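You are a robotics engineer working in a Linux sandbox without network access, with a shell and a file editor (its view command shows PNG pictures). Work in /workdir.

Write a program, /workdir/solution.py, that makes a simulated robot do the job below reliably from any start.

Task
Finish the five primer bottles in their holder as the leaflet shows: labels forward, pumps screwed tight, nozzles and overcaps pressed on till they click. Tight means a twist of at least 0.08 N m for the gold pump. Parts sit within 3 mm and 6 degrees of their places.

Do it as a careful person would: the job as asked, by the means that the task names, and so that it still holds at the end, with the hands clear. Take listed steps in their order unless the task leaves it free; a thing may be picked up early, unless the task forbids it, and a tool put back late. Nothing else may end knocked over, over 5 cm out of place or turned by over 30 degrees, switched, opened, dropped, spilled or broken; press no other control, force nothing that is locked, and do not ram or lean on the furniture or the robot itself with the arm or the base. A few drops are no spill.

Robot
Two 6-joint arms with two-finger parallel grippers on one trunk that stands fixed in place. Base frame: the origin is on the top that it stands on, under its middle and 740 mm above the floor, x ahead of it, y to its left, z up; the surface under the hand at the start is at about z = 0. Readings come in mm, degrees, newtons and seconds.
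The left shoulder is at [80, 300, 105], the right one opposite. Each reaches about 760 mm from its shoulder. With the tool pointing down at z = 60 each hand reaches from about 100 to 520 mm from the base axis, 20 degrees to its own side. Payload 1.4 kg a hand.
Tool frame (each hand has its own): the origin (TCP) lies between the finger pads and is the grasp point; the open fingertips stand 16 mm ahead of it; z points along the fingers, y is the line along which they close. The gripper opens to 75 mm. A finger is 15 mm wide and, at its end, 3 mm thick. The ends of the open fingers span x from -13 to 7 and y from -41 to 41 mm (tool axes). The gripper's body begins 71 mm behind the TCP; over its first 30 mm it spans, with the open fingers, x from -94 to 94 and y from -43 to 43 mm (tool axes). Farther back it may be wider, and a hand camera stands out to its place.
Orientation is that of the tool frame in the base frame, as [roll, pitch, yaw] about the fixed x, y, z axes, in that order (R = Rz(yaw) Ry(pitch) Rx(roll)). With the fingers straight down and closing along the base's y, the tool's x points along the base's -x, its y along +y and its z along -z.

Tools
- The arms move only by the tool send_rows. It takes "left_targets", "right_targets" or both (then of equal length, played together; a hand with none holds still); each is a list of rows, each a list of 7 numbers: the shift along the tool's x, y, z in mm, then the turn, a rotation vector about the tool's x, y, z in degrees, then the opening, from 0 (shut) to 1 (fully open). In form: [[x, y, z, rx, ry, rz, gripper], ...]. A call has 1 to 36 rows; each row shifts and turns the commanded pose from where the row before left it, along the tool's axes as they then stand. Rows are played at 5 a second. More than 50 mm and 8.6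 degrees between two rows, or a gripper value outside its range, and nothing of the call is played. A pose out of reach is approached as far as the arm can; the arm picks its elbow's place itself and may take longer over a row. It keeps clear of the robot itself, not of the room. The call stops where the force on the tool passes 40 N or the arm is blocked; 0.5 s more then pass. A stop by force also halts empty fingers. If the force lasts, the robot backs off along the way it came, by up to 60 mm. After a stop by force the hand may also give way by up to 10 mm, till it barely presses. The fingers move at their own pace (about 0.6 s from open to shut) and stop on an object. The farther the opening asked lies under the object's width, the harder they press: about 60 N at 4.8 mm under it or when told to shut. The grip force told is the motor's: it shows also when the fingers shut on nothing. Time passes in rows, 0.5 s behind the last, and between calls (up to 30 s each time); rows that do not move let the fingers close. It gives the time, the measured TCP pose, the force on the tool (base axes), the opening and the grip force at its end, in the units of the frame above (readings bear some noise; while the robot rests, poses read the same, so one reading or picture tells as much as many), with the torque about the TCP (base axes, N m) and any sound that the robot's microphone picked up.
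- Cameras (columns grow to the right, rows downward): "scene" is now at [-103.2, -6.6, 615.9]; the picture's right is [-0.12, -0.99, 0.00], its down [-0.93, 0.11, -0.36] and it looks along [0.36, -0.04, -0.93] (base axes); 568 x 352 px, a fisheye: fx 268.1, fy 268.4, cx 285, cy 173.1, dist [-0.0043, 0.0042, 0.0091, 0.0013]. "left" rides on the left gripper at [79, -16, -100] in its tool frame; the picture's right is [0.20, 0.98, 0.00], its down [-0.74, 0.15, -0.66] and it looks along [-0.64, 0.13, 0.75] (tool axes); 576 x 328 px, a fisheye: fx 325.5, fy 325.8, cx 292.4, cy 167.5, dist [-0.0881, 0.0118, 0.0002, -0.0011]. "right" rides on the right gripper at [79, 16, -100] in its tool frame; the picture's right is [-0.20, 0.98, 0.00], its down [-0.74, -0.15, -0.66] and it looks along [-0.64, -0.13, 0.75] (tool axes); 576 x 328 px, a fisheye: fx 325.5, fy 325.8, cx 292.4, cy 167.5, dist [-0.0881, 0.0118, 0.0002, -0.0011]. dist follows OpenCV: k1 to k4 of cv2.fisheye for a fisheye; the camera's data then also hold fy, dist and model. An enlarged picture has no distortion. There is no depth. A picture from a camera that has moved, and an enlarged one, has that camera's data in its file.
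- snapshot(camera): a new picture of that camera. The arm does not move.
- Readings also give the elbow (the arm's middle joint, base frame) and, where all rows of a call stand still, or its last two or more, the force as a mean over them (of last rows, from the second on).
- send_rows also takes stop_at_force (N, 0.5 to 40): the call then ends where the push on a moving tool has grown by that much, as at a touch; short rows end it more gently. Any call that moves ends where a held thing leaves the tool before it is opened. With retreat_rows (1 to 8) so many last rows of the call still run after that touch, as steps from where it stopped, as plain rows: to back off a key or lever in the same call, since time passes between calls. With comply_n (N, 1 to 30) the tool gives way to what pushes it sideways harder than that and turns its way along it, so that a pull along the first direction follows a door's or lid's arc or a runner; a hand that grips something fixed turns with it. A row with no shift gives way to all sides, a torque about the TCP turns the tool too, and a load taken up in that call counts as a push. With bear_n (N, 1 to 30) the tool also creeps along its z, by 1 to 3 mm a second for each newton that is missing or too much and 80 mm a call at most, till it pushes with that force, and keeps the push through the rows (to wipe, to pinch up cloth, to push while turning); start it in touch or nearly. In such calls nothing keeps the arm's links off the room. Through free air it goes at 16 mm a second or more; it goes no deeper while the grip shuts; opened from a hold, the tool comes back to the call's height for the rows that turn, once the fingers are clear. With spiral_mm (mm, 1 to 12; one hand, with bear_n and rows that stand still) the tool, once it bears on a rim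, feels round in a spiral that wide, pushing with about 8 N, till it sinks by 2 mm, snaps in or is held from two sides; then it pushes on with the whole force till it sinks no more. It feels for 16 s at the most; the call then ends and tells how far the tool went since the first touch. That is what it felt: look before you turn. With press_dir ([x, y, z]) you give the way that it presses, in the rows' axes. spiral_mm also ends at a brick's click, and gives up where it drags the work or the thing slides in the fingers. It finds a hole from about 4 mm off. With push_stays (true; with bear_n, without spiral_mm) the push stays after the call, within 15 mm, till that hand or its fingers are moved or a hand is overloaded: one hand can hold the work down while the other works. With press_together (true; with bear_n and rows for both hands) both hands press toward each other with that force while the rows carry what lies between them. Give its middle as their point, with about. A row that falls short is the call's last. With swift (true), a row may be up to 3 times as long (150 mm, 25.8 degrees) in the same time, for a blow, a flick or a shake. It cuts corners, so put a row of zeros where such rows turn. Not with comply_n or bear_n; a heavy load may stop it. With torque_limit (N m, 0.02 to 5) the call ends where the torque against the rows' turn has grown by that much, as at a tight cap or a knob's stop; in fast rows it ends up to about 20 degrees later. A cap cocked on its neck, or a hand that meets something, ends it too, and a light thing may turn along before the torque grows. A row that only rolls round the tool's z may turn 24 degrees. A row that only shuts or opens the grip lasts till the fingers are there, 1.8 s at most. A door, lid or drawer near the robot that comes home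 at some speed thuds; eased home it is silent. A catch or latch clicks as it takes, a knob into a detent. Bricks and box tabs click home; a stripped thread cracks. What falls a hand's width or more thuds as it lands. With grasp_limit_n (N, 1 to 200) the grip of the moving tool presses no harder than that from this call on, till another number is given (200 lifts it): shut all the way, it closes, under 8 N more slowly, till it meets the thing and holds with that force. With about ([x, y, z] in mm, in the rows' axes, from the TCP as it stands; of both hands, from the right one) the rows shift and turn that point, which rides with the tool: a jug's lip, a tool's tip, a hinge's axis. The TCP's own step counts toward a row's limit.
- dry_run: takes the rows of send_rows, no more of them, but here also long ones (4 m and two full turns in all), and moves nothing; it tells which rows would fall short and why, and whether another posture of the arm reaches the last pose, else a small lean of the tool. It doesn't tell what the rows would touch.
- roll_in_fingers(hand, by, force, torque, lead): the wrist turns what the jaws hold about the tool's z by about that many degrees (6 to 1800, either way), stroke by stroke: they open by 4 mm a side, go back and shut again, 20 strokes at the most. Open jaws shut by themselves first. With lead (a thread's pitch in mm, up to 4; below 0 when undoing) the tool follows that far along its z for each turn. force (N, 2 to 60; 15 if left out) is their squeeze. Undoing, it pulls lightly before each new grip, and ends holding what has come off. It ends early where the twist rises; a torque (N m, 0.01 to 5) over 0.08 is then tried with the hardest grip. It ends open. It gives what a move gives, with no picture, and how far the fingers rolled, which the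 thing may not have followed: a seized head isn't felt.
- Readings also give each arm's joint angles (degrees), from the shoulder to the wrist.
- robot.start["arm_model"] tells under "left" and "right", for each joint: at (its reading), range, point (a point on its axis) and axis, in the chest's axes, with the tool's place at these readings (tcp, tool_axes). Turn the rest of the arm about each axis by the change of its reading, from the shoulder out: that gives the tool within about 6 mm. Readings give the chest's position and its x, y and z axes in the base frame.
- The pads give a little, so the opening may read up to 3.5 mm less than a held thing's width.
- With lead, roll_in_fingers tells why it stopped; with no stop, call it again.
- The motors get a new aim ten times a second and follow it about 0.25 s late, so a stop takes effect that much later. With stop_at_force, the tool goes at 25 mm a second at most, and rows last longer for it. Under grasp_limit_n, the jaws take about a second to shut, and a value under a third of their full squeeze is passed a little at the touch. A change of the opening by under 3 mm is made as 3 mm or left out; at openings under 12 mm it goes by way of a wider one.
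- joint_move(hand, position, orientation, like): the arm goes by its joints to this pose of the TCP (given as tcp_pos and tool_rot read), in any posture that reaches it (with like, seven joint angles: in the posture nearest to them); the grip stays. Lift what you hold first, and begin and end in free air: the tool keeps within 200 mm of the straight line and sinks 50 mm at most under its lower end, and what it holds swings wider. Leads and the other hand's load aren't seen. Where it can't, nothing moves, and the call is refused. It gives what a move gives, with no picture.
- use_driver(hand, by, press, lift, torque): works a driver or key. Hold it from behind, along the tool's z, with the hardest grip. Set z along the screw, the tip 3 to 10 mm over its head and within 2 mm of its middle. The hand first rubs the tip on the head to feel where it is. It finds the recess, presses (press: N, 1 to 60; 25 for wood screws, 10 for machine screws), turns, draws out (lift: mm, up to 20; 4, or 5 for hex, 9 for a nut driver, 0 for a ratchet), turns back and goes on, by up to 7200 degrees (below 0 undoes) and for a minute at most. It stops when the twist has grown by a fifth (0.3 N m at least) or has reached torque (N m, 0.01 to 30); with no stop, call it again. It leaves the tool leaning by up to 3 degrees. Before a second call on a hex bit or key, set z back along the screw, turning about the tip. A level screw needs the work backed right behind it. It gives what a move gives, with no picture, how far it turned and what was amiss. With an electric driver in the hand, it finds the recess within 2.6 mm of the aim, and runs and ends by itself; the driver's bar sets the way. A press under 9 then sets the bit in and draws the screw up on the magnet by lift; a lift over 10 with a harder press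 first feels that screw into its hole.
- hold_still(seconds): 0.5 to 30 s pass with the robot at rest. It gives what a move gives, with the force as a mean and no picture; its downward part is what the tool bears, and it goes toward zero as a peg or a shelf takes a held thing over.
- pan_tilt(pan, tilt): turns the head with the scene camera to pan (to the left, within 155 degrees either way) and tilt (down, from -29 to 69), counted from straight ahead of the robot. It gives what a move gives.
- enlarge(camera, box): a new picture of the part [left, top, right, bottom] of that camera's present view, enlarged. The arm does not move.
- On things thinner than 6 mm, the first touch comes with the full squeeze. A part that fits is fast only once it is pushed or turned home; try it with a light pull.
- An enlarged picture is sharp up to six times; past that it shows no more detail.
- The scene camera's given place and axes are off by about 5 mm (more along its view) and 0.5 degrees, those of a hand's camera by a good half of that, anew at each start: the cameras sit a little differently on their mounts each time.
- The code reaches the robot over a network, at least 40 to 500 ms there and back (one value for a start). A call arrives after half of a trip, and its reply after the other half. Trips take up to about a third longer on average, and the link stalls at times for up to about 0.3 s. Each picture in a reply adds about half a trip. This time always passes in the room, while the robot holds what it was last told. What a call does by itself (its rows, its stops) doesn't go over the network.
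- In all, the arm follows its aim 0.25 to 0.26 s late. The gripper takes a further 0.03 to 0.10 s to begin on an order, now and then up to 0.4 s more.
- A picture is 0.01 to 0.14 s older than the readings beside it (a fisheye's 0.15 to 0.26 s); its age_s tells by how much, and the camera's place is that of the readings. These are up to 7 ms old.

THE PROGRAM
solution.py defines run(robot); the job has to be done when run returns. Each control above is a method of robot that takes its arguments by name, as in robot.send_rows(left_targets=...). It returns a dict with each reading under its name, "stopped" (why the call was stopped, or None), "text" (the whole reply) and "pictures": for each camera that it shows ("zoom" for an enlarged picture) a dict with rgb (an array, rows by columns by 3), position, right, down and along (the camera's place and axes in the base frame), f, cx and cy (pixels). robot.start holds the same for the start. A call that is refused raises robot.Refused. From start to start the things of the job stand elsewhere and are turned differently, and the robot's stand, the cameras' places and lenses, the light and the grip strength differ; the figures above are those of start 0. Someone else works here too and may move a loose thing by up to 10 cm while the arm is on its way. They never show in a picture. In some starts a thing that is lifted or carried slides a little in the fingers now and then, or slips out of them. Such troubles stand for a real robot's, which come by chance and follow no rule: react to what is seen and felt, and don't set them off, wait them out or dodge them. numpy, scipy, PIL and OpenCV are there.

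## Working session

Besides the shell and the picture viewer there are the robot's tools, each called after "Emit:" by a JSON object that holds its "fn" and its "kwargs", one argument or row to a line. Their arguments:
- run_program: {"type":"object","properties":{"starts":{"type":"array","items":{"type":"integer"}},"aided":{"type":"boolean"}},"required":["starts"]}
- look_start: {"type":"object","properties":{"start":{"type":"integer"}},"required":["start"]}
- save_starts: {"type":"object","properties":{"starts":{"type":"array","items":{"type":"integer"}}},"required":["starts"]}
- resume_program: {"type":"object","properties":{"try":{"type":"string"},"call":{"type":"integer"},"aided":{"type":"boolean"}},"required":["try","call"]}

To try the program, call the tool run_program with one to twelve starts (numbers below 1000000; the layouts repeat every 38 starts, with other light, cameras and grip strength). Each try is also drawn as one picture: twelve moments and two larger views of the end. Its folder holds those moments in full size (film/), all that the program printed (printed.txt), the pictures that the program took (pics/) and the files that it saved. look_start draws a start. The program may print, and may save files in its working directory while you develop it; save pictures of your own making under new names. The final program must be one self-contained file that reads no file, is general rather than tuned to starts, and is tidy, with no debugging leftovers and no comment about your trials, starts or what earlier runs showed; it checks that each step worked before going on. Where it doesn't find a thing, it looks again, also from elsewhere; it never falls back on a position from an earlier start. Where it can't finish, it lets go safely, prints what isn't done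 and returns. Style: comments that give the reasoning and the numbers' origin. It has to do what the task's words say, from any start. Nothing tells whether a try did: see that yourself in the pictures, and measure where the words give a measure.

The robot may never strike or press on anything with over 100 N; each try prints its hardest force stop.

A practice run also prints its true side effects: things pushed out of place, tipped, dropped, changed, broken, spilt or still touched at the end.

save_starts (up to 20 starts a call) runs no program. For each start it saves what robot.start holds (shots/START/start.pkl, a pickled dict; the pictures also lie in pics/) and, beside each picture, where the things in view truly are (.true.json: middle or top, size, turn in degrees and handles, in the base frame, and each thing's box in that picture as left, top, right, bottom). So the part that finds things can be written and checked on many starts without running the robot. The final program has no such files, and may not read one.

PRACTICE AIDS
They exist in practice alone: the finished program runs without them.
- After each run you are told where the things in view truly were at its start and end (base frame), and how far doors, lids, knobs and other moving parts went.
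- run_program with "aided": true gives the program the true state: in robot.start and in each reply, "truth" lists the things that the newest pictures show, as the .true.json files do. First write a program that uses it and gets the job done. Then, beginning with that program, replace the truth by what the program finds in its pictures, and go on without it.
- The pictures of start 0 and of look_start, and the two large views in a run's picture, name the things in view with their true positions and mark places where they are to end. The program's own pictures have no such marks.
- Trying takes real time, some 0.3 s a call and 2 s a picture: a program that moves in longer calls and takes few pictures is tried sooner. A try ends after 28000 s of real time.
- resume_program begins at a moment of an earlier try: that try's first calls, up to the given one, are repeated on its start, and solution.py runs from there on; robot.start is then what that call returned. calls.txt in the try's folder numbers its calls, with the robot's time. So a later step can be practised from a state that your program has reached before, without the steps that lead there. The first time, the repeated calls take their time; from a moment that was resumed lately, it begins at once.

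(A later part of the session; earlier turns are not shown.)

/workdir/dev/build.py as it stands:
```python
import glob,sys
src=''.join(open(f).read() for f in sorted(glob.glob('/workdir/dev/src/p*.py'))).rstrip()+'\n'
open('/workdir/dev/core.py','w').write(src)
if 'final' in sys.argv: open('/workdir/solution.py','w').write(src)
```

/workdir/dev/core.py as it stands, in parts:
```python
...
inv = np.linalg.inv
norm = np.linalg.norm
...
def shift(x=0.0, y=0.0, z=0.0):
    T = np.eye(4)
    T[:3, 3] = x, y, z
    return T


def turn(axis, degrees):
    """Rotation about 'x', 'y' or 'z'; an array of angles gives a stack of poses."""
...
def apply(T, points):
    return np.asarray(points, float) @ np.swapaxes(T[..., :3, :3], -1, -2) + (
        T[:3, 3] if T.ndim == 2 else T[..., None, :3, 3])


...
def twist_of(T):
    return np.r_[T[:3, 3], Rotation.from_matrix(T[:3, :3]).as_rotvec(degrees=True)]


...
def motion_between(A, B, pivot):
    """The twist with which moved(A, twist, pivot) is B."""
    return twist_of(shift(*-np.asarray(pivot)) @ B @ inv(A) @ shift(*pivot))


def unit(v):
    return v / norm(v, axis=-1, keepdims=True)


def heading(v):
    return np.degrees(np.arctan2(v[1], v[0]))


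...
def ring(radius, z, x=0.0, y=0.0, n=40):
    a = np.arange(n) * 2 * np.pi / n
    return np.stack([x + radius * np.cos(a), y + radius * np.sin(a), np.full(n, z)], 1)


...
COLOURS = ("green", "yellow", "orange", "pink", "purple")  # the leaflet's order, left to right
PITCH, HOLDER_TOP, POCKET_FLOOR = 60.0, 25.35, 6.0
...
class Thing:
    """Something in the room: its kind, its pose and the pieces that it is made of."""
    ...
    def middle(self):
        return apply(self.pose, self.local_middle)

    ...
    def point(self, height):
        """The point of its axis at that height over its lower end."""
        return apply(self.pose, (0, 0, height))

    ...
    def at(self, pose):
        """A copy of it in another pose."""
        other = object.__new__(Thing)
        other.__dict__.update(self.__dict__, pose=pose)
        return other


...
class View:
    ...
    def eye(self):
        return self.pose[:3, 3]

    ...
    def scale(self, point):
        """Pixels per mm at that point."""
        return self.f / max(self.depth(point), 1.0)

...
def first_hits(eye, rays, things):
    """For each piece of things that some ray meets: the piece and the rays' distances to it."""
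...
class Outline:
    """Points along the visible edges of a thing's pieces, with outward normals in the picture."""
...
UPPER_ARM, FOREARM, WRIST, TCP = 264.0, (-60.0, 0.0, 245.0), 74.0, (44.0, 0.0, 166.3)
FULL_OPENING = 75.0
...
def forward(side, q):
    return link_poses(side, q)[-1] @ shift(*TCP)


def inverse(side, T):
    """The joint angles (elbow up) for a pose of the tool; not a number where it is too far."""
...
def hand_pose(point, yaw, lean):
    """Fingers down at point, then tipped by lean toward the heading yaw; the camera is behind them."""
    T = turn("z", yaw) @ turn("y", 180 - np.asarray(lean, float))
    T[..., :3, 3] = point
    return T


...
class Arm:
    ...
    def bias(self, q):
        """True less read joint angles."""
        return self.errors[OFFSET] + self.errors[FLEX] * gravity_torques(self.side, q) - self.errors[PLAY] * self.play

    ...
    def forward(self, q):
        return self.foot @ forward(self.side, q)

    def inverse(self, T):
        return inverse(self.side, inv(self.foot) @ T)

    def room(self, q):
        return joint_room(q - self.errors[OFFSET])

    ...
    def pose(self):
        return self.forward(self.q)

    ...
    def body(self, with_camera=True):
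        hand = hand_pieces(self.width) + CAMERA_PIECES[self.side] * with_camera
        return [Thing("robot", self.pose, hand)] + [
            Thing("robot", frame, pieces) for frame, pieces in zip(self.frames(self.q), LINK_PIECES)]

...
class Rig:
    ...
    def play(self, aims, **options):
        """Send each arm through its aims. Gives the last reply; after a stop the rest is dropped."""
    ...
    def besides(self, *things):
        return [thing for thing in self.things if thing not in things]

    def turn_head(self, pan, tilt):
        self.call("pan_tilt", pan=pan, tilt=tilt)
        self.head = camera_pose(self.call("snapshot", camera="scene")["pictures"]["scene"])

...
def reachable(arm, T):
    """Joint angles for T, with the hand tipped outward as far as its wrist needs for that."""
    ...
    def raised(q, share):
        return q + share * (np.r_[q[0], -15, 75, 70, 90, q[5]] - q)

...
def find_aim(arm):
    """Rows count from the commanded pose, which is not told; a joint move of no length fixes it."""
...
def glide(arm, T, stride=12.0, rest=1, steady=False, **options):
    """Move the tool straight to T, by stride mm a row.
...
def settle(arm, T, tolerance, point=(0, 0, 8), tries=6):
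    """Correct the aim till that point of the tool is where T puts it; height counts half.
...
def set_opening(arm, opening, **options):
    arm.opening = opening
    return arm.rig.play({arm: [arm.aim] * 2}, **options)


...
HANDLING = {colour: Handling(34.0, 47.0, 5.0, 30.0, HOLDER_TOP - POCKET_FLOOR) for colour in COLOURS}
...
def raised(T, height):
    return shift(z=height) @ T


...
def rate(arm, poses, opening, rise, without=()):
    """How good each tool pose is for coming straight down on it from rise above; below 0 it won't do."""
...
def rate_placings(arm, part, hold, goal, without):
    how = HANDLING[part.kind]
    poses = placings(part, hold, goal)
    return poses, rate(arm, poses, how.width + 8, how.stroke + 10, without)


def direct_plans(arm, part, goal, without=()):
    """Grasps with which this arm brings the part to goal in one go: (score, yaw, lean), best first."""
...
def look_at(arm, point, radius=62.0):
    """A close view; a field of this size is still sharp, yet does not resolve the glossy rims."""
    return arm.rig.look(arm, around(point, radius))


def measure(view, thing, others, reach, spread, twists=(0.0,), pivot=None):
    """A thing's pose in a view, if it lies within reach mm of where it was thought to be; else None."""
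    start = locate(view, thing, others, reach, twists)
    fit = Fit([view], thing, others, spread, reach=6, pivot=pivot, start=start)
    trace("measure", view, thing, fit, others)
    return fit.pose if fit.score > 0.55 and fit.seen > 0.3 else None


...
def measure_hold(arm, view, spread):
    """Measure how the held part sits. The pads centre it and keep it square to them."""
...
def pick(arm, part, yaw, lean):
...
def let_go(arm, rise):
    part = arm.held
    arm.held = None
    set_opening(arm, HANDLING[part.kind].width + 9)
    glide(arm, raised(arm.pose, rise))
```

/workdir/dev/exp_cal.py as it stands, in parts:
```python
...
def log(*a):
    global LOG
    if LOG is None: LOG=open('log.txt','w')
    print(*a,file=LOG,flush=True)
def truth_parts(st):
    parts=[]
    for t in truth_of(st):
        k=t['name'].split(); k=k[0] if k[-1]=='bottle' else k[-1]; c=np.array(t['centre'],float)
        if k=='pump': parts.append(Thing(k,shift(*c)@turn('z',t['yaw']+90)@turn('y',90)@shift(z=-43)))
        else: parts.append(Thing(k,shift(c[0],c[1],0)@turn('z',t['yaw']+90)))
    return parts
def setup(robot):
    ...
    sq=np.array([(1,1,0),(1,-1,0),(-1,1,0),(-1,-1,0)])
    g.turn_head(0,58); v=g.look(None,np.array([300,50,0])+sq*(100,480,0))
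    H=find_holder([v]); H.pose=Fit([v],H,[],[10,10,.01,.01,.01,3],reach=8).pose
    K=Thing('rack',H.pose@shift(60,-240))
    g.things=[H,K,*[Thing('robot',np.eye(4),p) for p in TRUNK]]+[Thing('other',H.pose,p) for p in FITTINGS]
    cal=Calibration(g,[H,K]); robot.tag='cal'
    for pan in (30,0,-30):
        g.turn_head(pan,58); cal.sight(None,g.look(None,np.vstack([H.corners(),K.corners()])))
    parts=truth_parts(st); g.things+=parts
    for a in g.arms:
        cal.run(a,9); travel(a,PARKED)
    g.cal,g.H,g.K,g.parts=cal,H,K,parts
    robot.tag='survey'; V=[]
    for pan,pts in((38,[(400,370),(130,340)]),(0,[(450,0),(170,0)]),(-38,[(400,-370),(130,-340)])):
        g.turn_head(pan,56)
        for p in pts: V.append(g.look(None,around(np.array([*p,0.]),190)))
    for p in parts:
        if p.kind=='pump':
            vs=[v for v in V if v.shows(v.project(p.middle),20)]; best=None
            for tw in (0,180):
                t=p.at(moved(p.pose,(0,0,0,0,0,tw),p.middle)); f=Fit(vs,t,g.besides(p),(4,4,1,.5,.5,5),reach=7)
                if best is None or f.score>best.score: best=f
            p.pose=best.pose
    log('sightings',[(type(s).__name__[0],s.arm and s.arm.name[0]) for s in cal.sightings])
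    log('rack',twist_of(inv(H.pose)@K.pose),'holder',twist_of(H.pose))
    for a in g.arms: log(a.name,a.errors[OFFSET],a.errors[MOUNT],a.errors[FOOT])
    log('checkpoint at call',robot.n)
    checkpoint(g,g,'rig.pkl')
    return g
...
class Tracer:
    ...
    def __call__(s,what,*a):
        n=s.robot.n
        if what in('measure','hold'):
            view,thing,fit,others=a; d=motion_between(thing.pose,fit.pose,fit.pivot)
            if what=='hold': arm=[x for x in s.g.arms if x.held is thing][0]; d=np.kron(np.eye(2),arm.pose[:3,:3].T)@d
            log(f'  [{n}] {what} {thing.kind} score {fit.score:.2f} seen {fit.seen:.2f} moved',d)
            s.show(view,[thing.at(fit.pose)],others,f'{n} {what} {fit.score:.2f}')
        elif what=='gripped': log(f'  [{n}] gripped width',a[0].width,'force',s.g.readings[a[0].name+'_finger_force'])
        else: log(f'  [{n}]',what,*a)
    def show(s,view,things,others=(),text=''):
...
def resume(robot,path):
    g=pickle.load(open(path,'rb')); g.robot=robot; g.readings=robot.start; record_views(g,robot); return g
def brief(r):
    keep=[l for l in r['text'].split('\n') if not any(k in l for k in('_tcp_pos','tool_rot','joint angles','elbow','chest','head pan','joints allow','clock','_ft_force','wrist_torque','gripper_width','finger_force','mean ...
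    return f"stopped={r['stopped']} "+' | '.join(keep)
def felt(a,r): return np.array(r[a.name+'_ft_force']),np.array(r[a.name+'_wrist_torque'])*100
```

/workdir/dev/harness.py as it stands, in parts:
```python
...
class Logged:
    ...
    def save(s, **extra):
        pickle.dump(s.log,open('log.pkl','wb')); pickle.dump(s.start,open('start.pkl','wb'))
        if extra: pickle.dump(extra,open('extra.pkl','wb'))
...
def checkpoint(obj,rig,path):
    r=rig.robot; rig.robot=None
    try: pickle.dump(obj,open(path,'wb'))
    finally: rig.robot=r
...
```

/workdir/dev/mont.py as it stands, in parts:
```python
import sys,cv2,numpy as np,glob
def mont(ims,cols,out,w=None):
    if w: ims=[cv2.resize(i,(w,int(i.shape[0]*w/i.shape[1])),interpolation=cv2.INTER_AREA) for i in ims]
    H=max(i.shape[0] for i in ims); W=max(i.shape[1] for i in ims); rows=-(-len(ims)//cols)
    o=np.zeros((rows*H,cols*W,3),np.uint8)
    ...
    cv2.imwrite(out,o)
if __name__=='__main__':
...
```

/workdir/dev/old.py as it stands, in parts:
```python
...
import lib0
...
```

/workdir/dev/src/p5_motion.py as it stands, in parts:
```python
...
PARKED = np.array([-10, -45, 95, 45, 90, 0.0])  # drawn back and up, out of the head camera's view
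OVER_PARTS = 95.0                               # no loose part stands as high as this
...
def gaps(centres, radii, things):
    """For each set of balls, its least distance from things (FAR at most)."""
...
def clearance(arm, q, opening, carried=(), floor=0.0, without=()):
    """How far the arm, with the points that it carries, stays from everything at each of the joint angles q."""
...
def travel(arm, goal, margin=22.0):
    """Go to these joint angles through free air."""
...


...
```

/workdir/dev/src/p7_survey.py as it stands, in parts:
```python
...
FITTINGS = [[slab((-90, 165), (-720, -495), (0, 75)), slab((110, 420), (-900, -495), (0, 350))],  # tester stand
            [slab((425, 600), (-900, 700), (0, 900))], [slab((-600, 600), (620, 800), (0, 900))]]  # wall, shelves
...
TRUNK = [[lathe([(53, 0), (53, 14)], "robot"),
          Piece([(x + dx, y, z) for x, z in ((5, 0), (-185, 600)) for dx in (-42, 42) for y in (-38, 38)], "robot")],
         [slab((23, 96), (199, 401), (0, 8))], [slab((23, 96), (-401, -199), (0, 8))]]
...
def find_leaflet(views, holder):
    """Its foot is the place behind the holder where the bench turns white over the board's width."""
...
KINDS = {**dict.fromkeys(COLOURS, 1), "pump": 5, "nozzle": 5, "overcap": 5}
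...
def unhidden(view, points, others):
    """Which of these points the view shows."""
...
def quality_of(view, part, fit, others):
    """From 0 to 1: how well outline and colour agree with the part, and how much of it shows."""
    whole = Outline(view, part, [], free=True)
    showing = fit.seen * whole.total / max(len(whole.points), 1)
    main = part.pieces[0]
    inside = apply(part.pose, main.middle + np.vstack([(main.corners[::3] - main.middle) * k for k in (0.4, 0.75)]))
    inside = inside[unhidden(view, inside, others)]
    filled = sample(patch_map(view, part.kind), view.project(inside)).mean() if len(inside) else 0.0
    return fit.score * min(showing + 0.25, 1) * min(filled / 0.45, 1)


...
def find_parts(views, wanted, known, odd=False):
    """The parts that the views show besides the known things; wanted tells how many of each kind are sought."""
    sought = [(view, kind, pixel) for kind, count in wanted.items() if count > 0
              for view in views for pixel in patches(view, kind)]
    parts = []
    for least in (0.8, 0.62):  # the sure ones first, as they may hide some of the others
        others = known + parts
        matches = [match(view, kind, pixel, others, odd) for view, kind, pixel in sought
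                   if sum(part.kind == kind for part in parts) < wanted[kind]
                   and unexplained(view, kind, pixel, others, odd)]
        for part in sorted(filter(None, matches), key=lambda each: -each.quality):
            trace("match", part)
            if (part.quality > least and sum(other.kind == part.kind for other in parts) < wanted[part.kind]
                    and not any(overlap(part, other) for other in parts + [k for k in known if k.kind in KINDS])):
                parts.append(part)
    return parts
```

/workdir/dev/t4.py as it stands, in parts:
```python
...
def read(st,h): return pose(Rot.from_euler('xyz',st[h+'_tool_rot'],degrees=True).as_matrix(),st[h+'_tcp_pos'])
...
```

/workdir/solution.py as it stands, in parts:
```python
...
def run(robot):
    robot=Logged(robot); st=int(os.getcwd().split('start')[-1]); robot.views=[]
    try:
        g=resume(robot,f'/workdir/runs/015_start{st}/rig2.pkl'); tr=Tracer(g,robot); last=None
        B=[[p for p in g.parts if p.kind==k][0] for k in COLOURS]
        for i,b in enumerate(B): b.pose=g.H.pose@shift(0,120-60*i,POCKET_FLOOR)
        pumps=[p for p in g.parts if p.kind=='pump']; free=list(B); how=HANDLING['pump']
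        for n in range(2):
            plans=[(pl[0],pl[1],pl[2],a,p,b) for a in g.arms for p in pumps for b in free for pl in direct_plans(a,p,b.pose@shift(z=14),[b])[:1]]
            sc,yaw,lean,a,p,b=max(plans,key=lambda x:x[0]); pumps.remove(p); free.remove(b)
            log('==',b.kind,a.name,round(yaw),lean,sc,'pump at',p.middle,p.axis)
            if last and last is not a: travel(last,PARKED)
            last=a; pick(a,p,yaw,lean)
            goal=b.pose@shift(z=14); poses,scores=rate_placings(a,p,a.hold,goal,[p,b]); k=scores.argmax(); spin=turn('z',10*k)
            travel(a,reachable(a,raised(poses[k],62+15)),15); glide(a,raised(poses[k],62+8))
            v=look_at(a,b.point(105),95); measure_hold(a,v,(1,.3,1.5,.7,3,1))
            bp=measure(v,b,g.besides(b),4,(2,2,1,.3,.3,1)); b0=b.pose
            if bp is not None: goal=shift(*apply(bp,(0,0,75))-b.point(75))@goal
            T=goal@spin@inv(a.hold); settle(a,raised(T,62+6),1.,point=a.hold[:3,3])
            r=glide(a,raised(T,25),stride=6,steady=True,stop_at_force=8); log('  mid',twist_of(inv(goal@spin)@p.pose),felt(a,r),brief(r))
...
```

View /workdir/pics/a.png

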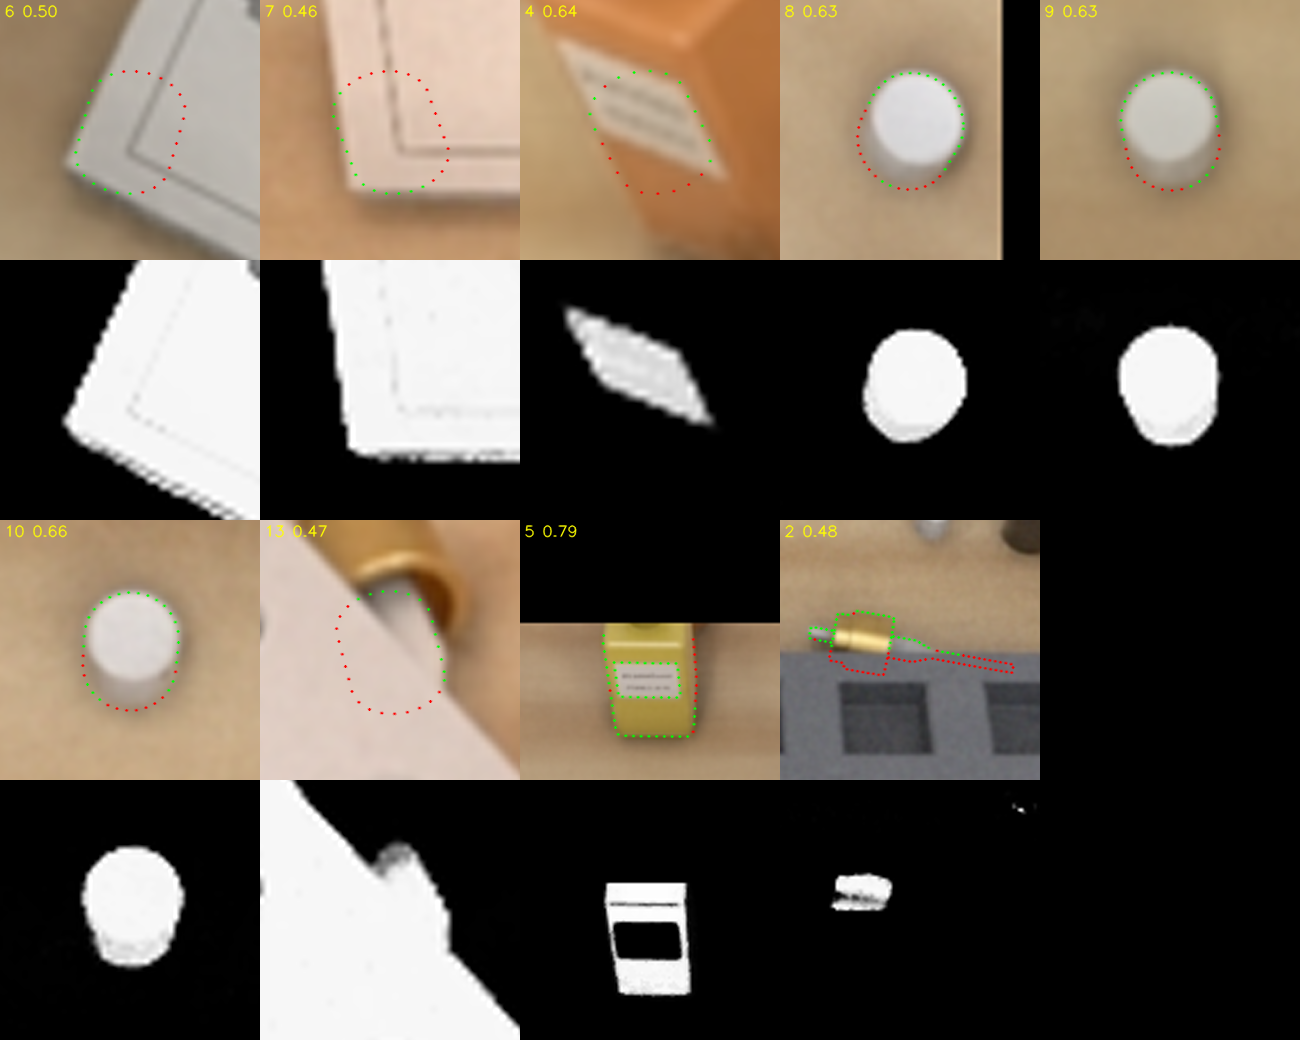

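```bash
cd /workdir/dev; python - <<'EOF'
def sub(f,a,b):
    s=open(f).read(); assert s.count(a)==1,(f,a,s.count(a)); open(f,'w').write(s.replace(a,b))
f='src/p7_survey.py'
sub(f,'''    return fit.score * min(showing + 0.25, 1) * min(filled / 0.45, 1)
''','''    score = fit.score
    if part.kind == "nozzle" and score > 0.4:  # its shaded side is as bright as the wood, so go by colour
        contrast = Outline(view, part, others).contrast(np.zeros((1, 1, 2)), 2 * view.scale(part.middle))
        score = np.clip(contrast / 0.6, 0, 1).sum() / max(len(contrast), 1)
    return score * min(showing + 0.25, 1) * min(filled / 0.45, 1)
''')
sub(f,"for least in (0.8, 0.62):","for least in (0.82, 0.65):")
open(f,'a').write('''

def head_views(rig, holder):
    """The head camera's enlarged views of all the bench on which parts may lie."""
    views = []
    for y in holder.pose[1, 3] + np.array([410, 150, -110, -370]):
        rig.turn_head(0.8 * heading((380, y)), 56)
        views += [rig.look(None, ring(195, 20, x, y, n=8)) for x in (140, 460)]
    return views


class Search:
    """Keeps the odds that a missing part lies at each place, and takes a hand's camera where they are best."""

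    def __init__(self, rig, holder):
        self.rig, self.dice = rig, np.random.default_rng(2)
        xs, ys = np.arange(0, 421 + holder.pose[0, 3] - 20, 20.0), holder.pose[1, 3] + np.arange(-480, 581, 20.0)
        cells = np.array([(x, y, 10.0) for x in xs for y in ys])
        bodies = rig.things + [arm.body()[1] for arm in rig.arms]
        self.cells = cells[gaps(cells[:, None], 0.0, bodies) > 5]
        self.odds = np.ones(len(self.cells))

    def shown(self, view):
        """A cell counts as shown if the bench is in plain view for 10 mm round it."""
        return np.all([unhidden(view, self.cells + offset, self.rig.things) for offset in ring(10, 0, n=4)], axis=0)

    def note(self, views):
        for view in views:
            self.odds[self.shown(view)] *= 0.03

    def look(self):
        count = 250
        targets = self.cells[self.dice.choice(len(self.cells), count, p=self.odds / self.odds.sum())]
        yaw, slant, distance = self.dice.uniform((-180, 0, 250), (180, 35, 380), (count, 3)).T
        sight = hand_pose(targets, yaw, slant)
        eyes = targets - sight[:, :3, 2] * distance[:, None]
        options = []
        for arm in self.rig.arms:
            poses = hand_pose(eyes, yaw, slant - 27)  # at 27 degrees to the fingers the camera sees past their tips
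            poses[:, :3, 3] -= poses[:, :3, :3] @ arm.mount[:3, 3]
            q = arm.inverse(poses)
            for k in np.flatnonzero(arm.room(q) > 3)[:25]:
                if clearance(arm, q[k:k + 1], FULL_OPENING, floor=OVER_PARTS - 30)[0] > 30:
                    near = norm(self.cells - targets[k], axis=1) < 0.3 * distance[k]
                    rays = self.cells[near] - eyes[k]
                    hits = first_hits(eyes[k], unit(rays), self.rig.things + [arm.body()[1]])
                    free = np.all([reach > norm(rays, axis=1) for _, _, reach in hits] + [near[near]], axis=0)
                    options.append((self.odds[near][free].sum(), arm, q[k], ring(0.4 * distance[k], 10, *targets[k, :2])))
        for _, arm, q, field in sorted(options, key=lambda each: -each[0])[:6]:
            try:
                take_turn(arm)
                arm.opening = FULL_OPENING
                travel(arm, q)
            except Trouble:
                continue
            view = self.rig.look(arm, field)
            self.note([view])
            return [view]
        return []


def survey(rig, holder, wanted, tries, odd_kinds=("pump",)):
    """Find the wanted loose parts afresh: with the head's camera, then with the hands' for the rest."""
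    for arm in rig.arms:
        park(arm)
    wanted, views = dict(wanted), head_views(rig, holder)

    def take_stock(views):
        for odd in (False, True):
            sought = {kind: count for kind, count in wanted.items() if kind in odd_kinds or not odd}
            for part in find_parts(views, sought, rig.things, odd):
                rig.things.append(part)
                wanted[part.kind] -= 1

    take_stock(views)
    search = Search(rig, holder)
    search.note(views)
    for _ in range(tries):
        if any(wanted.values()):
            take_stock(search.look())
''')
open('src/p5_motion.py','a').write('''

def park(arm):
    if abs(arm.read_q - PARKED).max() > 12:
        travel(arm, PARKED)


def take_turn(arm):
    """Only one arm works at a time; the other draws back."""
    for other in arm.rig.arms:
        if other is not arm:
            park(other)
''')
s=open('exp_cal.py').read()
i=s.index("    parts=truth_parts(st)"); j=s.index("    log('sightings'")
s=s[:i]+'''    g.things.append(find_leaflet([v],H))
    for a in g.arms:
        cal.run(a,9); travel(a,PARKED)
    g.cal,g.H,g.K=cal,H,K
    robot.tag='survey'; survey(g,H,KINDS,8); g.parts=[t for t in g.things if t.kind in KINDS]
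'''+s[j:]
s=s.replace("        else: log(f'  [{n}]',what,*a)","        elif what=='match': pass\n        else: log(f'  [{n}]',what,*a)")
open('exp_cal.py','w').write(s)
EOF
python build.py; (OMP_NUM_THREADS=1 python t24.py 0 1 2 3 4 5 6 7 > o1.txt 2>&1 &  OMP_NUM_THREADS=1 python t24.py 8 9 10 11 13 15 17 18 > o2.txt 2>&1; wait); cat o1.txt o2.txt | tr -d "'"
cd ..; python - <<'EOF'
s=open('solution.py').read()
s=s.replace("        pumps=[p for p in g.parts if p.kind=='pump']","""        g.things=[g.H,g.K]+B+[Thing('robot',np.eye(4),p) for p in TRUNK]+[Thing('other',g.H.pose,p) for p in FITTINGS]
        g.turn_head(0,58); g.things.append(find_leaflet([g.look(None,ring(420,0,400,g.H.pose[1,3]+60))],g.H))
        survey(g,g.H,dict(pump=5,nozzle=5,overcap=5),6); g.parts=[t for t in g.things if t.kind in KINDS]
        log(robot.n,[(p.kind[:3],p.middle[:2].round().tolist(),round(float(getattr(p,'quality',0)),2)) for p in g.parts[5:]])
        pumps=[p for p in g.parts if p.kind=='pump']""").replace("if last and last is not a: travel(last,PARKED)","take_turn(a)")
open('solution.py','w').write(s)
EOF
```

```text
0 6s 19 [] low [] miss [ove(172,-327)] rej [ove(253,-46)0.57, ove(253,-46)0.57] odd []
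1 8s 20 [] low [pur(477,30)0.70] miss [] rej [noz(468,322)0.58, noz(468,322)0.58] odd []
2 16s 17 [] low [noz(350,-45)0.65] miss [ove(134,-428)] rej [pum(335,-132)0.63, pum(335,-132)0.63] odd []
3 7s 20 [] low [] miss [] rej [noz(118,-170)0.62, noz(458,-286)0.51] odd []
4 8s 19 [] low [pum(403,290)0.66] miss [pin(28,477)] rej [noz(482,338)0.53, noz(332,478)0.52] odd []
5 7s 19 [] low [] miss [yel(421,75)] rej [noz(454,296)0.54, noz(495,48)0.53] odd []
6 7s 20 [nozzle] low [noz(490,252)0.66] miss [] rej [noz(352,437)0.46, ove(288,98)0.45] odd [(pum(247,5), np.float64(-0.63), np.float64(0.89))]
7 7s 20 [] low [] miss [] rej [noz(508,272)0.60, noz(508,272)0.60] odd []
8 6s 20 [] low [] miss [] rej [noz(225,-174)0.51, noz(225,-174)0.51] odd []
9 6s 20 [] low [] miss [] rej [noz(547,399)0.58, noz(547,399)0.58] odd []
10 7s 19 [] low [ove(495,-31)0.69] miss [pum(188,-364)] rej [noz(256,244)0.58, noz(476,308)0.53] odd []
11 7s 20 [] low [] miss [] rej [noz(495,40)0.57, noz(495,40)0.57] odd []
13 11s 19 [] low [noz(439,31)0.67] miss [] rej [noz(499,-279)0.63, noz(499,-279)0.63] odd []
15 8s 18 [] low [yel(456,-109)0.72, ove(355,-266)0.66] miss [pum(157,-376)] rej [noz(392,121)0.46, noz(377,126)0.46] odd []
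17 6s 17 [] low [pin(311,582)0.66] miss [gre(333,646)] rej [noz(321,584)0.61, noz(321,584)0.61] odd []
18 7s 20 [] low [] miss [] rej [noz(276,255)0.61, noz(485,154)0.49] odd []
```

Emit:
{"fn": "resume_program", "kwargs": {
  "try": "015_start0",
  "call": 190
}}

```text
start 0: the program crashed; ended at 461 s after 55 calls; force stops 0; side effects: primer yellow is still touched; primer pump is still touched; picture: runs/017_start0/film.png
truly, at the start (base frame, mm): green primer bottle middle [292.0, 362.0, 38.0], turned 12.0 degrees; yellow primer bottle middle [423.0, 209.0, 38.0], turned 169.0 degrees; orange primer bottle middle [285.0, 285.0, 38.0], turned 2.0 degrees; pink primer bottle middle [209.0, 177.0, 38.0], turned -145.0 degrees; purple primer bottle middle [417.0, -66.0, 38.0], turned 22.0 degrees; gold pump middle [429.0, -19.0, 13.0], turned 13.0 degrees; white nozzle middle [213.0, 310.0, 7.0], turned -11.0 degrees; round overcap middle [145.0, -9.0, 15.0], turned -153.0 degrees; gold pump middle [483.0, -159.0, 12.0], turned 132.0 degrees; round overcap middle [172.0, -327.0, 15.0], turned -60.0 degrees; gold pump middle [150.0, -191.0, 12.0], turned 175.0 degrees; round overcap middle [317.0, -298.0, 15.0], turned -124.0 degrees; gold pump middle [529.0, -294.0, 12.0], turned -41.0 degrees; round overcap middle [238.0, -41.0, 15.0], turned -56.0 degrees; gold pump middle [240.0, -294.0, 12.0], turned -46.0 degrees; white nozzle middle [359.0, 227.0, 7.0], turned -113.0 degrees
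truly, at the end (base frame, mm): green primer bottle middle [301.0, 120.0, 44.0], turned -90.0 degrees; yellow primer bottle middle [300.0, 61.0, 45.0], turned 90.0 degrees; orange primer bottle middle [301.0, 0.0, 44.0], turned 90.0 degrees; pink primer bottle middle [301.0, -60.0, 44.0], turned -90.0 degrees; purple primer bottle middle [301.0, -120.0, 44.0], turned 90.0 degrees; gold pump middle [429.0, -19.0, 13.0], turned 13.0 degrees; white nozzle middle [213.0, 310.0, 7.0], turned -11.0 degrees; round overcap middle [145.0, -9.0, 15.0], turned -153.0 degrees; gold pump middle [483.0, -159.0, 12.0], turned 132.0 degrees; white nozzle middle [230.0, 103.0, 7.0], turned -93.0 degrees; round overcap middle [172.0, -327.0, 15.0], turned -60.0 degrees; gold pump middle [150.0, -191.0, 12.0], turned 175.0 degrees; white nozzle middle [104.0, -122.0, 7.0], turned -68.0 degrees; round overcap middle [317.0, -298.0, 15.0], turned -124.0 degrees; gold pump middle [300.0, 62.0, 64.0], turned -28.0 degrees; white nozzle middle [155.0, 161.0, 7.0], turned 89.0 degrees
Traceback (most recent call last):
  File "solution.py", line 46, in run
    a.opening=45; glide(a,raised(T,15)); glide(a,a.forward(reachable(a,raised(T,45)))); seat(a)
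                  ~~~~~^^^^^^^^^^^^^^^^
  File "/workdir/dev/core.py", line 937, in glide
    raise Trouble(f"the {arm.name} arm cannot go straight there")
core.Trouble: the right arm cannot go straight there
```

```bash
cd /workdir; sed 's/array//g' runs/017_start0/log.txt | cut -c1-520; cd runs/017_start0/dbg; ls | tr '\n' ' '; python /workdir/dev/mont.py 5 330 $(ls *.jpg | sed -n '1,3p;4p;6,8p;10p;12p;16p')
```

```text
24 [('noz', [360.0, 224.0], 1.0), ('noz', [231.0, 101.0], 1.0), ('noz', [156.0, 159.0], 1.0), ('noz', [104.0, -123.0], 1.0), ('noz', [214.0, 307.0], 0.97), ('pum', [430.0, -23.0], 0.97), ('pum', [483.0, -162.0], 0.96), ('pum', [527.0, -297.0], 0.95), ('pum', [239.0, -296.0], 0.95), ('pum', [150.0, -192.0], 0.92), ('ove', [316.0, -301.0], 0.86), ('ove', [146.0, -11.0], 0.86), ('ove', [230.0, -124.0], 0.83), ('ove', [239.0, -43.0], 0.74), ('ove', [172.0, -330.0], 0.83)]
== yellow right 49 29 30.059999999999995 pump at [ 527.1 -296.6   12.5] [-0.7 -0.8  0. ]
  [26] measure pump score 0.91 seen 0.61 moved [ 1.2 -0.7 -0.5 -0.1  0.1  0.4]
  [28] measure pump score 0.86 seen 0.56 moved [-0.1  0.  -0.3 -0.1  0.1 -0. ]
  [32] gripped width 23.8 force 27.7
  [34] hold pump score 0.74 seen 0.48 moved [-0.8  0.  -0.3  0.   0.3  0.6]
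  [37] hold pump score 0.81 seen 0.47 moved [ 0.1 -0.   0.  -0.  -0.1 -0.1]
  [37] measure yellow score 0.98 seen 0.37 moved [0.3 0.3 0.6 0.1 0.5 0.3]
  mid [-0.6  0.2 28.3  0.4 -0.   0.2] (([ 0.6,  0. , -0.3]), ([ 1.,  2., -5.])) stopped=None 
  [41] hold pump score 0.82 seen 0.42 moved [ 0.  -0.  -0.1  0.  -0.1 -0. ]
  in [ 0.5  0.7  1.1  0.4 -0.7  0.4] (([-1.5, -1.7,  3.2]), ([-1., 26.,  1.])) stopped=None 
  [43] hold pump score 0.83 seen 0.42 moved [-0.   0.  -0.1 -0.  -0.2  0. ]
  held at [ 1.1  0.6 16.1  0.5 -0.6  0.3]
  [46] measure yellow score 0.92 seen 0.31 moved [ 1.9  0.1  0.6  0.1  0.2 -0. ]
  [46] measure pump score 0.81 seen 0.48 moved [ 1.6  0.   0.4 -0.1  1.2  0. ]
  seat [ 0.  -0.  15.9] tilt [ 0.2 -0.1]
  screw with right 170 14.549938470283706
  [48] measure yellow score 0.90 seen 0.31 moved [ 2.1 -0.2  0.1  0.1  0.1  0.1]
  [48] measure pump score 0.89 seen 0.47 moved [ 1.1  0.3 -2.7 -0.6 -1.8  0. ]
  seat [-1.   0.5 13.1] tilt [-1.6  0.6]
  [49] measure yellow score 0.92 seen 0.31 moved [ 2.  -0.1 -0.2  0.1  0.1  0.1]
  roll 460.5 dz -5.027443555776713 [  5.1 -13.3  -6.2  -0.3   1.  122.1] 0.0 (([1.6, 0.4, 0.6]), ([-5.,  3., -1.])) stopped=the grip shut on nothing fingers rolled: 212.0 | strokes: 4 | stopped: the grip shut on nothing
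  [55] measure yellow score 0.77 seen 0.22 moved [-1.4  3.3  1.2 -0.   0.1  0.2]
  [55] measure pump score 0.76 seen 0.47 moved [-0.3  3.7  2.5 -0.8  1.7  0. ]
0026_0.jpg 0028_1.jpg 0034_2.jpg 0037_3.jpg 0037_4.jpg 0041_5.jpg 0043_6.jpg 0046_7.jpg 0046_8.jpg 0048_0.jpg 0048_9.jpg 0049_1.jpg 0055_2.jpg 0055_3.jpg 
```

View /workdir/pics/a.png

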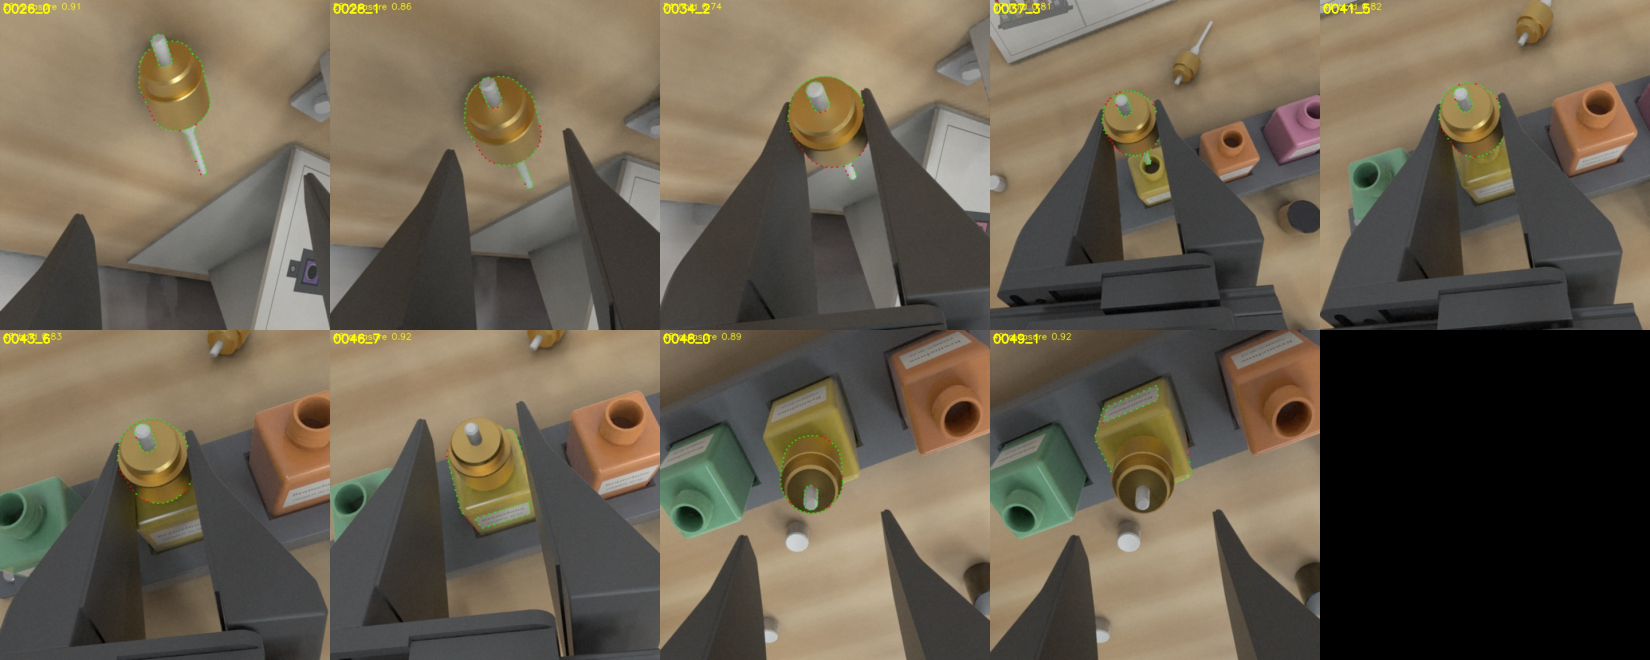

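```bash
cd /workdir; head -3 runs/017_start0/calls.txt; tail -2 runs/017_start0/calls.txt
cat >> dev/exp_cal.py <<'EOF'
def ck(g,robot,what=''):
    log('checkpoint',robot.n,what); checkpoint(g,g,f'ck{robot.n}.pkl')
def seat(g,a,p,b,label='seat'):
    v=look_at(a,b.point(65),70); bp=measure(v,b,g.besides(b),3,(2,2,1,.3,.3,1)); pp=measure(v,p,g.besides(p),4,(2,2,4,3,3,.1),pivot=p.point(HANDLING[p.kind].height))
    if bp is not None and pp is not None: d=inv(bp)@pp; h=HANDLING[p.kind].height; log('  '+label,apply(d,(0,0,h))-(0,0,h),'tilt',d[:2,2]*57.3); return d
def put_pump(g,a,p,b):
    goal=b.pose@shift(z=16); poses,scores=rate_placings(a,p,a.hold,goal,[p,b]); k=scores.argmax(); spin=turn('z',10*k)
    travel(a,reachable(a,raised(poses[k],60+15)),15); glide(a,raised(poses[k],60+8))
    v=look_at(a,b.point(105),95); measure_hold(a,v,(1,.3,1.5,.7,3,1))
    bp=measure(v,b,g.besides(b),4,(2,2,1,.3,.3,1))
    if bp is not None: goal=shift(*apply(bp,(0,0,75))-b.point(75))@goal
    T=goal@spin@inv(a.hold); settle(a,raised(T,60+6),1.,point=a.hold[:3,3])
    r=glide(a,raised(T,25),stride=6,steady=True,stop_at_force=8); settle(a,raised(T,25),1.,point=apply(a.hold,(0,0,45)))
    r=glide(a,raised(T,-5),stride=4,steady=True,stop_at_force=8); log('  in',twist_of(inv(goal@spin)@p.pose),felt(a,r),brief(r))
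    let_go(a,25); p.pose=b.pose@shift(z=16)
def yaw_run(g,p,b,z):
    best=None; yaws=np.arange(0,360,5)
    for a in g.arms:
        ok=rate(a,hand_pose(np.r_[b.pose[:2,3],z],yaws,0*yaws)@shift(z=-8),36,6,[p,b])>0
        for k in range(72):
            n=0
            while n<71 and ok[(k-n)%72]: n+=1
            if best is None or n>best[0]: best=(n,a,yaws[k])
    return best[1],best[2],5*(best[0]-1)
EOF
cat > solution.py <<'EOF'
import sys; sys.path.insert(0,'/workdir/dev')
from exp_cal import *
def run(robot):
    robot=Logged(robot); st=int(os.getcwd().split('start')[-1]); robot.views=[]
    try:
        g=resume(robot,f'/workdir/runs/015_start{st}/rig2.pkl'); tr=Tracer(g,robot)
        g.B=B=[[p for p in g.parts if p.kind==k][0] for k in COLOURS]
        for i,b in enumerate(B): b.pose=g.H.pose@shift(0,120-60*i,POCKET_FLOOR)
        g.things=[g.H,g.K]+B+[Thing('robot',np.eye(4),p) for p in TRUNK]+[Thing('other',g.H.pose,p) for p in FITTINGS]
        g.turn_head(0,58); g.things.append(find_leaflet([g.look(None,ring(420,0,400,g.H.pose[1,3]+60))],g.H))
        survey(g,g.H,dict(pump=5,nozzle=5,overcap=5),6); g.parts=[t for t in g.things if t.kind in KINDS]
        pumps=[p for p in g.parts if p.kind=='pump']; free=list(B); g.pairs=[]
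        for n in range(3):
            plans=[(pl[0],pl[1],pl[2],a,p,b) for a in g.arms for p in pumps for b in free for pl in direct_plans(a,p,b.pose@shift(z=16),[b])[:1]]
            sc,yaw,lean,a,p,b=max(plans,key=lambda x:x[0]); pumps.remove(p); free.remove(b); g.pairs.append((p,b))
            log('==',b.kind,a.name,round(yaw),lean,sc); take_turn(a); pick(a,p,yaw,lean); put_pump(g,a,p,b); seat(g,a,p,b)
        ck(g,robot,'3 pumps in')
        p,b=g.pairs[0]; z=p.point(62)[2]; a,y0,span=yaw_run(g,p,b,z-2); log('screw',a.name,y0,span); span=min(span,160); take_turn(a)
        c=np.r_[b.pose[:2,3],z]; at=lambda y,dz=0:hand_pose(c+(0,0,dz),y,0*np.asarray(y))@shift(z=-8)
        a.opening=45; travel(a,reachable(a,raised(at(y0),45)),15); v=look_at(a,b.point(65),70); bp=measure(v,b,g.besides(b),3,(2,2,1,.3,.3,1)); c+=apply(bp,(0,0,70))-b.point(70)
        glide(a,at(y0),stride=6); settle(a,at(y0),.7); total=0
        def swing(ya,yb,dz,**o):
            q=a.inverse(at(np.linspace(ya,yb,int(abs(ya-yb)/7.5)+2)[1:],dz)); aims=[forward(a.side,x-a.bias(x)) for x in q]
            return g.play({a:aims+aims[-1:]*o.pop('rest',0)},**o)
        for j in range(8):
            set_opening(a,0,grasp_limit_n=10); log(' grip',a.width,g.readings[a.name+'_finger_force']); y=y0
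            while y>y0-span+1:
                yb=max(y-40,y0-span); r=swing(y,yb,-2,torque_limit=.15); total+=y-yb; y=yb
                log('   ',total,'dpos',a.pose[:3,3]-at(y)[:3,3],'dyaw %.1f'%motion_between(at(y),a.pose,c)[5],felt(a,r),a.width,brief(r))
                if r['stopped']: break
            stopped=r['stopped']; set_opening(a,36); find_aim(a)
            swing(heading(-a.pose[:3,0])%360+360*round((y-heading(-a.pose[:3,0])%360)/360),y0,0,rest=1); d=seat(g,a,p,b)
            if d is not None: p.pose=b.pose@d; c[2]=min(c[2],p.point(62)[2])
            settle(a,at(y0),.8)
            if stopped: break
        ck(g,robot,'screwed')
    finally: robot.save(views=robot.views)
EOF
python -c "import ast;ast.parse(open('/workdir/solution.py').read())"
```

```text
1 3.0 s send_rows
2 4.5 s pan_tilt
3 4.8 s snapshot
244 460.5 s roll_in_fingers
245 460.8 s enlarge
```

Emit:
{"fn": "resume_program", "kwargs": {
  "try": "015_start0",
  "call": 190
}}

```text
start 0: the program ran to its end; ended at 682 s after 189 calls; force stops 0; side effects: none; picture: runs/018_start0/film.png
truly, at the start (base frame, mm): green primer bottle middle [292.0, 362.0, 38.0], turned 12.0 degrees; yellow primer bottle middle [423.0, 209.0, 38.0], turned 169.0 degrees; orange primer bottle middle [285.0, 285.0, 38.0], turned 2.0 degrees; pink primer bottle middle [209.0, 177.0, 38.0], turned -145.0 degrees; purple primer bottle middle [417.0, -66.0, 38.0], turned 22.0 degrees; gold pump middle [429.0, -19.0, 13.0], turned 13.0 degrees; white nozzle middle [213.0, 310.0, 7.0], turned -11.0 degrees; round overcap middle [145.0, -9.0, 15.0], turned -153.0 degrees; gold pump middle [483.0, -159.0, 12.0], turned 132.0 degrees; round overcap middle [172.0, -327.0, 15.0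], turned -60.0 degrees; gold pump middle [150.0, -191.0, 12.0], turned 175.0 degrees; round overcap middle [317.0, -298.0, 15.0], turned -124.0 degrees; gold pump middle [529.0, -294.0, 12.0], turned -41.0 degrees; round overcap middle [238.0, -41.0, 15.0], turned -56.0 degrees; gold pump middle [240.0, -294.0, 12.0], turned -46.0 degrees; white nozzle middle [359.0, 227.0, 7.0], turned -113.0 degrees
truly, at the end (base frame, mm): green primer bottle middle [301.0, 120.0, 44.0], turned -89.0 degrees; yellow primer bottle middle [301.0, 60.0, 44.0], turned 89.0 degrees; orange primer bottle middle [302.0, -1.0, 44.0], turned 90.0 degrees; pink primer bottle middle [301.0, -60.0, 44.0], turned -90.0 degrees; purple primer bottle middle [301.0, -120.0, 44.0], turned 90.0 degrees; gold pump middle [301.0, 120.0, 66.0], turned -178.0 degrees; white nozzle middle [213.0, 310.0, 7.0], turned -11.0 degrees; round overcap middle [145.0, -9.0, 15.0], turned -153.0 degrees; gold pump middle [483.0, -159.0, 12.0], turned 132.0 degrees; white nozzle middle [230.0, 103.0, 7.0], turned -93.0 degrees; gold pump middle [150.0, -191.0, 12.0], turned 175.0 degrees; round overcap middle [317.0, -298.0, 15.0], turned -124.0 degrees; gold pump middle [301.0, 60.0, 61.0], turned -79.0 degrees; white nozzle middle [155.0, 161.0, 7.0], turned 89.0 degrees; round overcap middle [238.0, -41.0, 15.0], turned -56.0 degrees; gold pump middle [302.0, -1.0, 66.0], turned 158.0 degrees
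```

```bash
cd /workdir; sed 's/array//g' runs/018_start0/log.txt | grep -v "measure\|hold" | cut -c1-330
```

```text
== yellow right 49 29 30.059999999999995
  [41] gripped width 23.8 force 27.3
  in [-0.2  0.1 -0.5  0.4 -0.7 -0. ] (([-1. , -1.1,  1.4]), ([-1., 12., -4.])) stopped=None 
  seat [ 0.  -0.1 16.1] tilt [ 0.2 -0.1]
== green right 314 23 26.27126619228472
  [60] gripped width 24.3 force 25.8
  in [ 0.1  0.3 -0.2  0.2 -0.2 -0.2] (([-0.3, -0.3,  1.8]), ([-4., 13.,  1.])) stopped=None 
  seat [ 0.2  0.  15.6] tilt [ 0.5 -0.2]
== orange right 43 29 23.972345991295064
  [84] gripped width 23.8 force 27.5
  in [ 0.7  0.5 -0.2  0.4 -0.9  0.1] (([-1.6,  3.2,  3.4]), ([ 6., 29., -3.])) stopped=None 
  seat [ 0.5 -0.1 14.8] tilt [ 0.5 -0. ]
checkpoint 102 3 pumps in
screw right 15 75
 grip 24.3 8.4
    40 dpos [-0.4  0.6 -2.7] dyaw 0.5 (([-4.1, -3.6, -0.9]), ([-4., -9., 10.])) 24.3 stopped=None 
    75 dpos [-0.2  0.3 -2.6] dyaw 0.1 (([4.2, 5.2, 0.5]), ([-1.,  2.,  5.])) 24.3 stopped=None 
  seat [ 0.3  0.  14.5] tilt [1.1 0. ]
 grip 24.4 7.1
    115 dpos [-1.   0.8 -0.2] dyaw 0.2 (([2.6, 4.1, 3. ]), ([-3., -2.,  7.])) 24.4 stopped=None 
    150 dpos [-0.1  1.1 -0.6] dyaw 0.3 (([2.3, 3.5, 1.8]), ([ 1., -5.,  7.])) 24.4 stopped=None 
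  seat [ 0.1 -0.  14.2] tilt [ 0.9 -0. ]
 grip 24.4 11.6
    190 dpos [-0.1  0.3  0.8] dyaw 0.2 (([5.3, 6.8, 2.6]), ([-3.,  1.,  5.])) 24.4 stopped=None 
    225 dpos [ 0.7  0.2 -0. ] dyaw 0.1 (([-2.3, -2. , -0.7]), ([ -1., -10.,   8.])) 24.4 stopped=None 
  seat [ 0.2 -0.  13.5] tilt [1.2 0.1]
 grip 24.4 6.4
    265 dpos [-1.1  1.   0.4] dyaw 0.7 (([2.9, 2.1, 2.6]), ([-1., -3.,  7.])) 24.4 stopped=None 
    300 dpos [-0.4  0.7  0.1] dyaw -0.0 (([2.5, 3.6, 2.4]), ([-4., -1.,  7.])) 24.4 stopped=None 
  seat [ 0.2 -0.  13. ] tilt [1.  0.1]
 grip 24.4 12.4
    340 dpos [-0.4  1.3 -0.1] dyaw 0.3 (([3.1, 3.3, 1.3]), ([ 0., -6.,  6.])) 24.4 stopped=None 
    375 dpos [ 0.8  0.9 -0.3] dyaw -0.0 (([2.2, 2.3, 0.7]), ([  3., -10.,   7.])) 24.4 stopped=None 
  seat [ 0.3 -0.  12. ] tilt [1.3 0.2]
 grip 24.1 12.5
    415 dpos [-1.4  0.7 -2.5] dyaw 0.4 (([4.7, 4.3, 2.3]), ([-8., -1.,  5.])) 24.1 stopped=None 
    450 dpos [-0.5  1.4 -2.7] dyaw 0.4 (([2.4, 1.8, 1.2]), ([-2., -5.,  9.])) 24.1 stopped=None 
  seat [ 0.4 -0.1 11.4] tilt [1.3 0.3]
 grip 24.4 7.9
    490 dpos [-1.7  1.3 -1.6] dyaw 0.6 (([2.9, 4.2, 1.3]), ([ 3., -4.,  4.])) 24.4 stopped=None 
    525 dpos [-0.5  1.  -2. ] dyaw 0.1 (([-1.9, -3.1, -1. ]), ([ 4., -5., 10.])) 24.4 stopped=None 
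  seat [ 0.2  0.  11. ] tilt [ 1. -0.]
 grip 24.1 10.5
    565 dpos [0.6 0.3 1.3] dyaw -0.2 (([4.7, 7.6, 4.2]), ([-9., -3.,  9.])) 24.1 stopped=None 
    600 dpos [0.5 0.1 1.4] dyaw -0.3 (([2.9, 2.7, 1.7]), ([-6.,  0.,  6.])) 24.1 stopped=None 
  seat [ 0.4 -0.  10.1] tilt [1.3 0.1]
checkpoint 189 screwed
```

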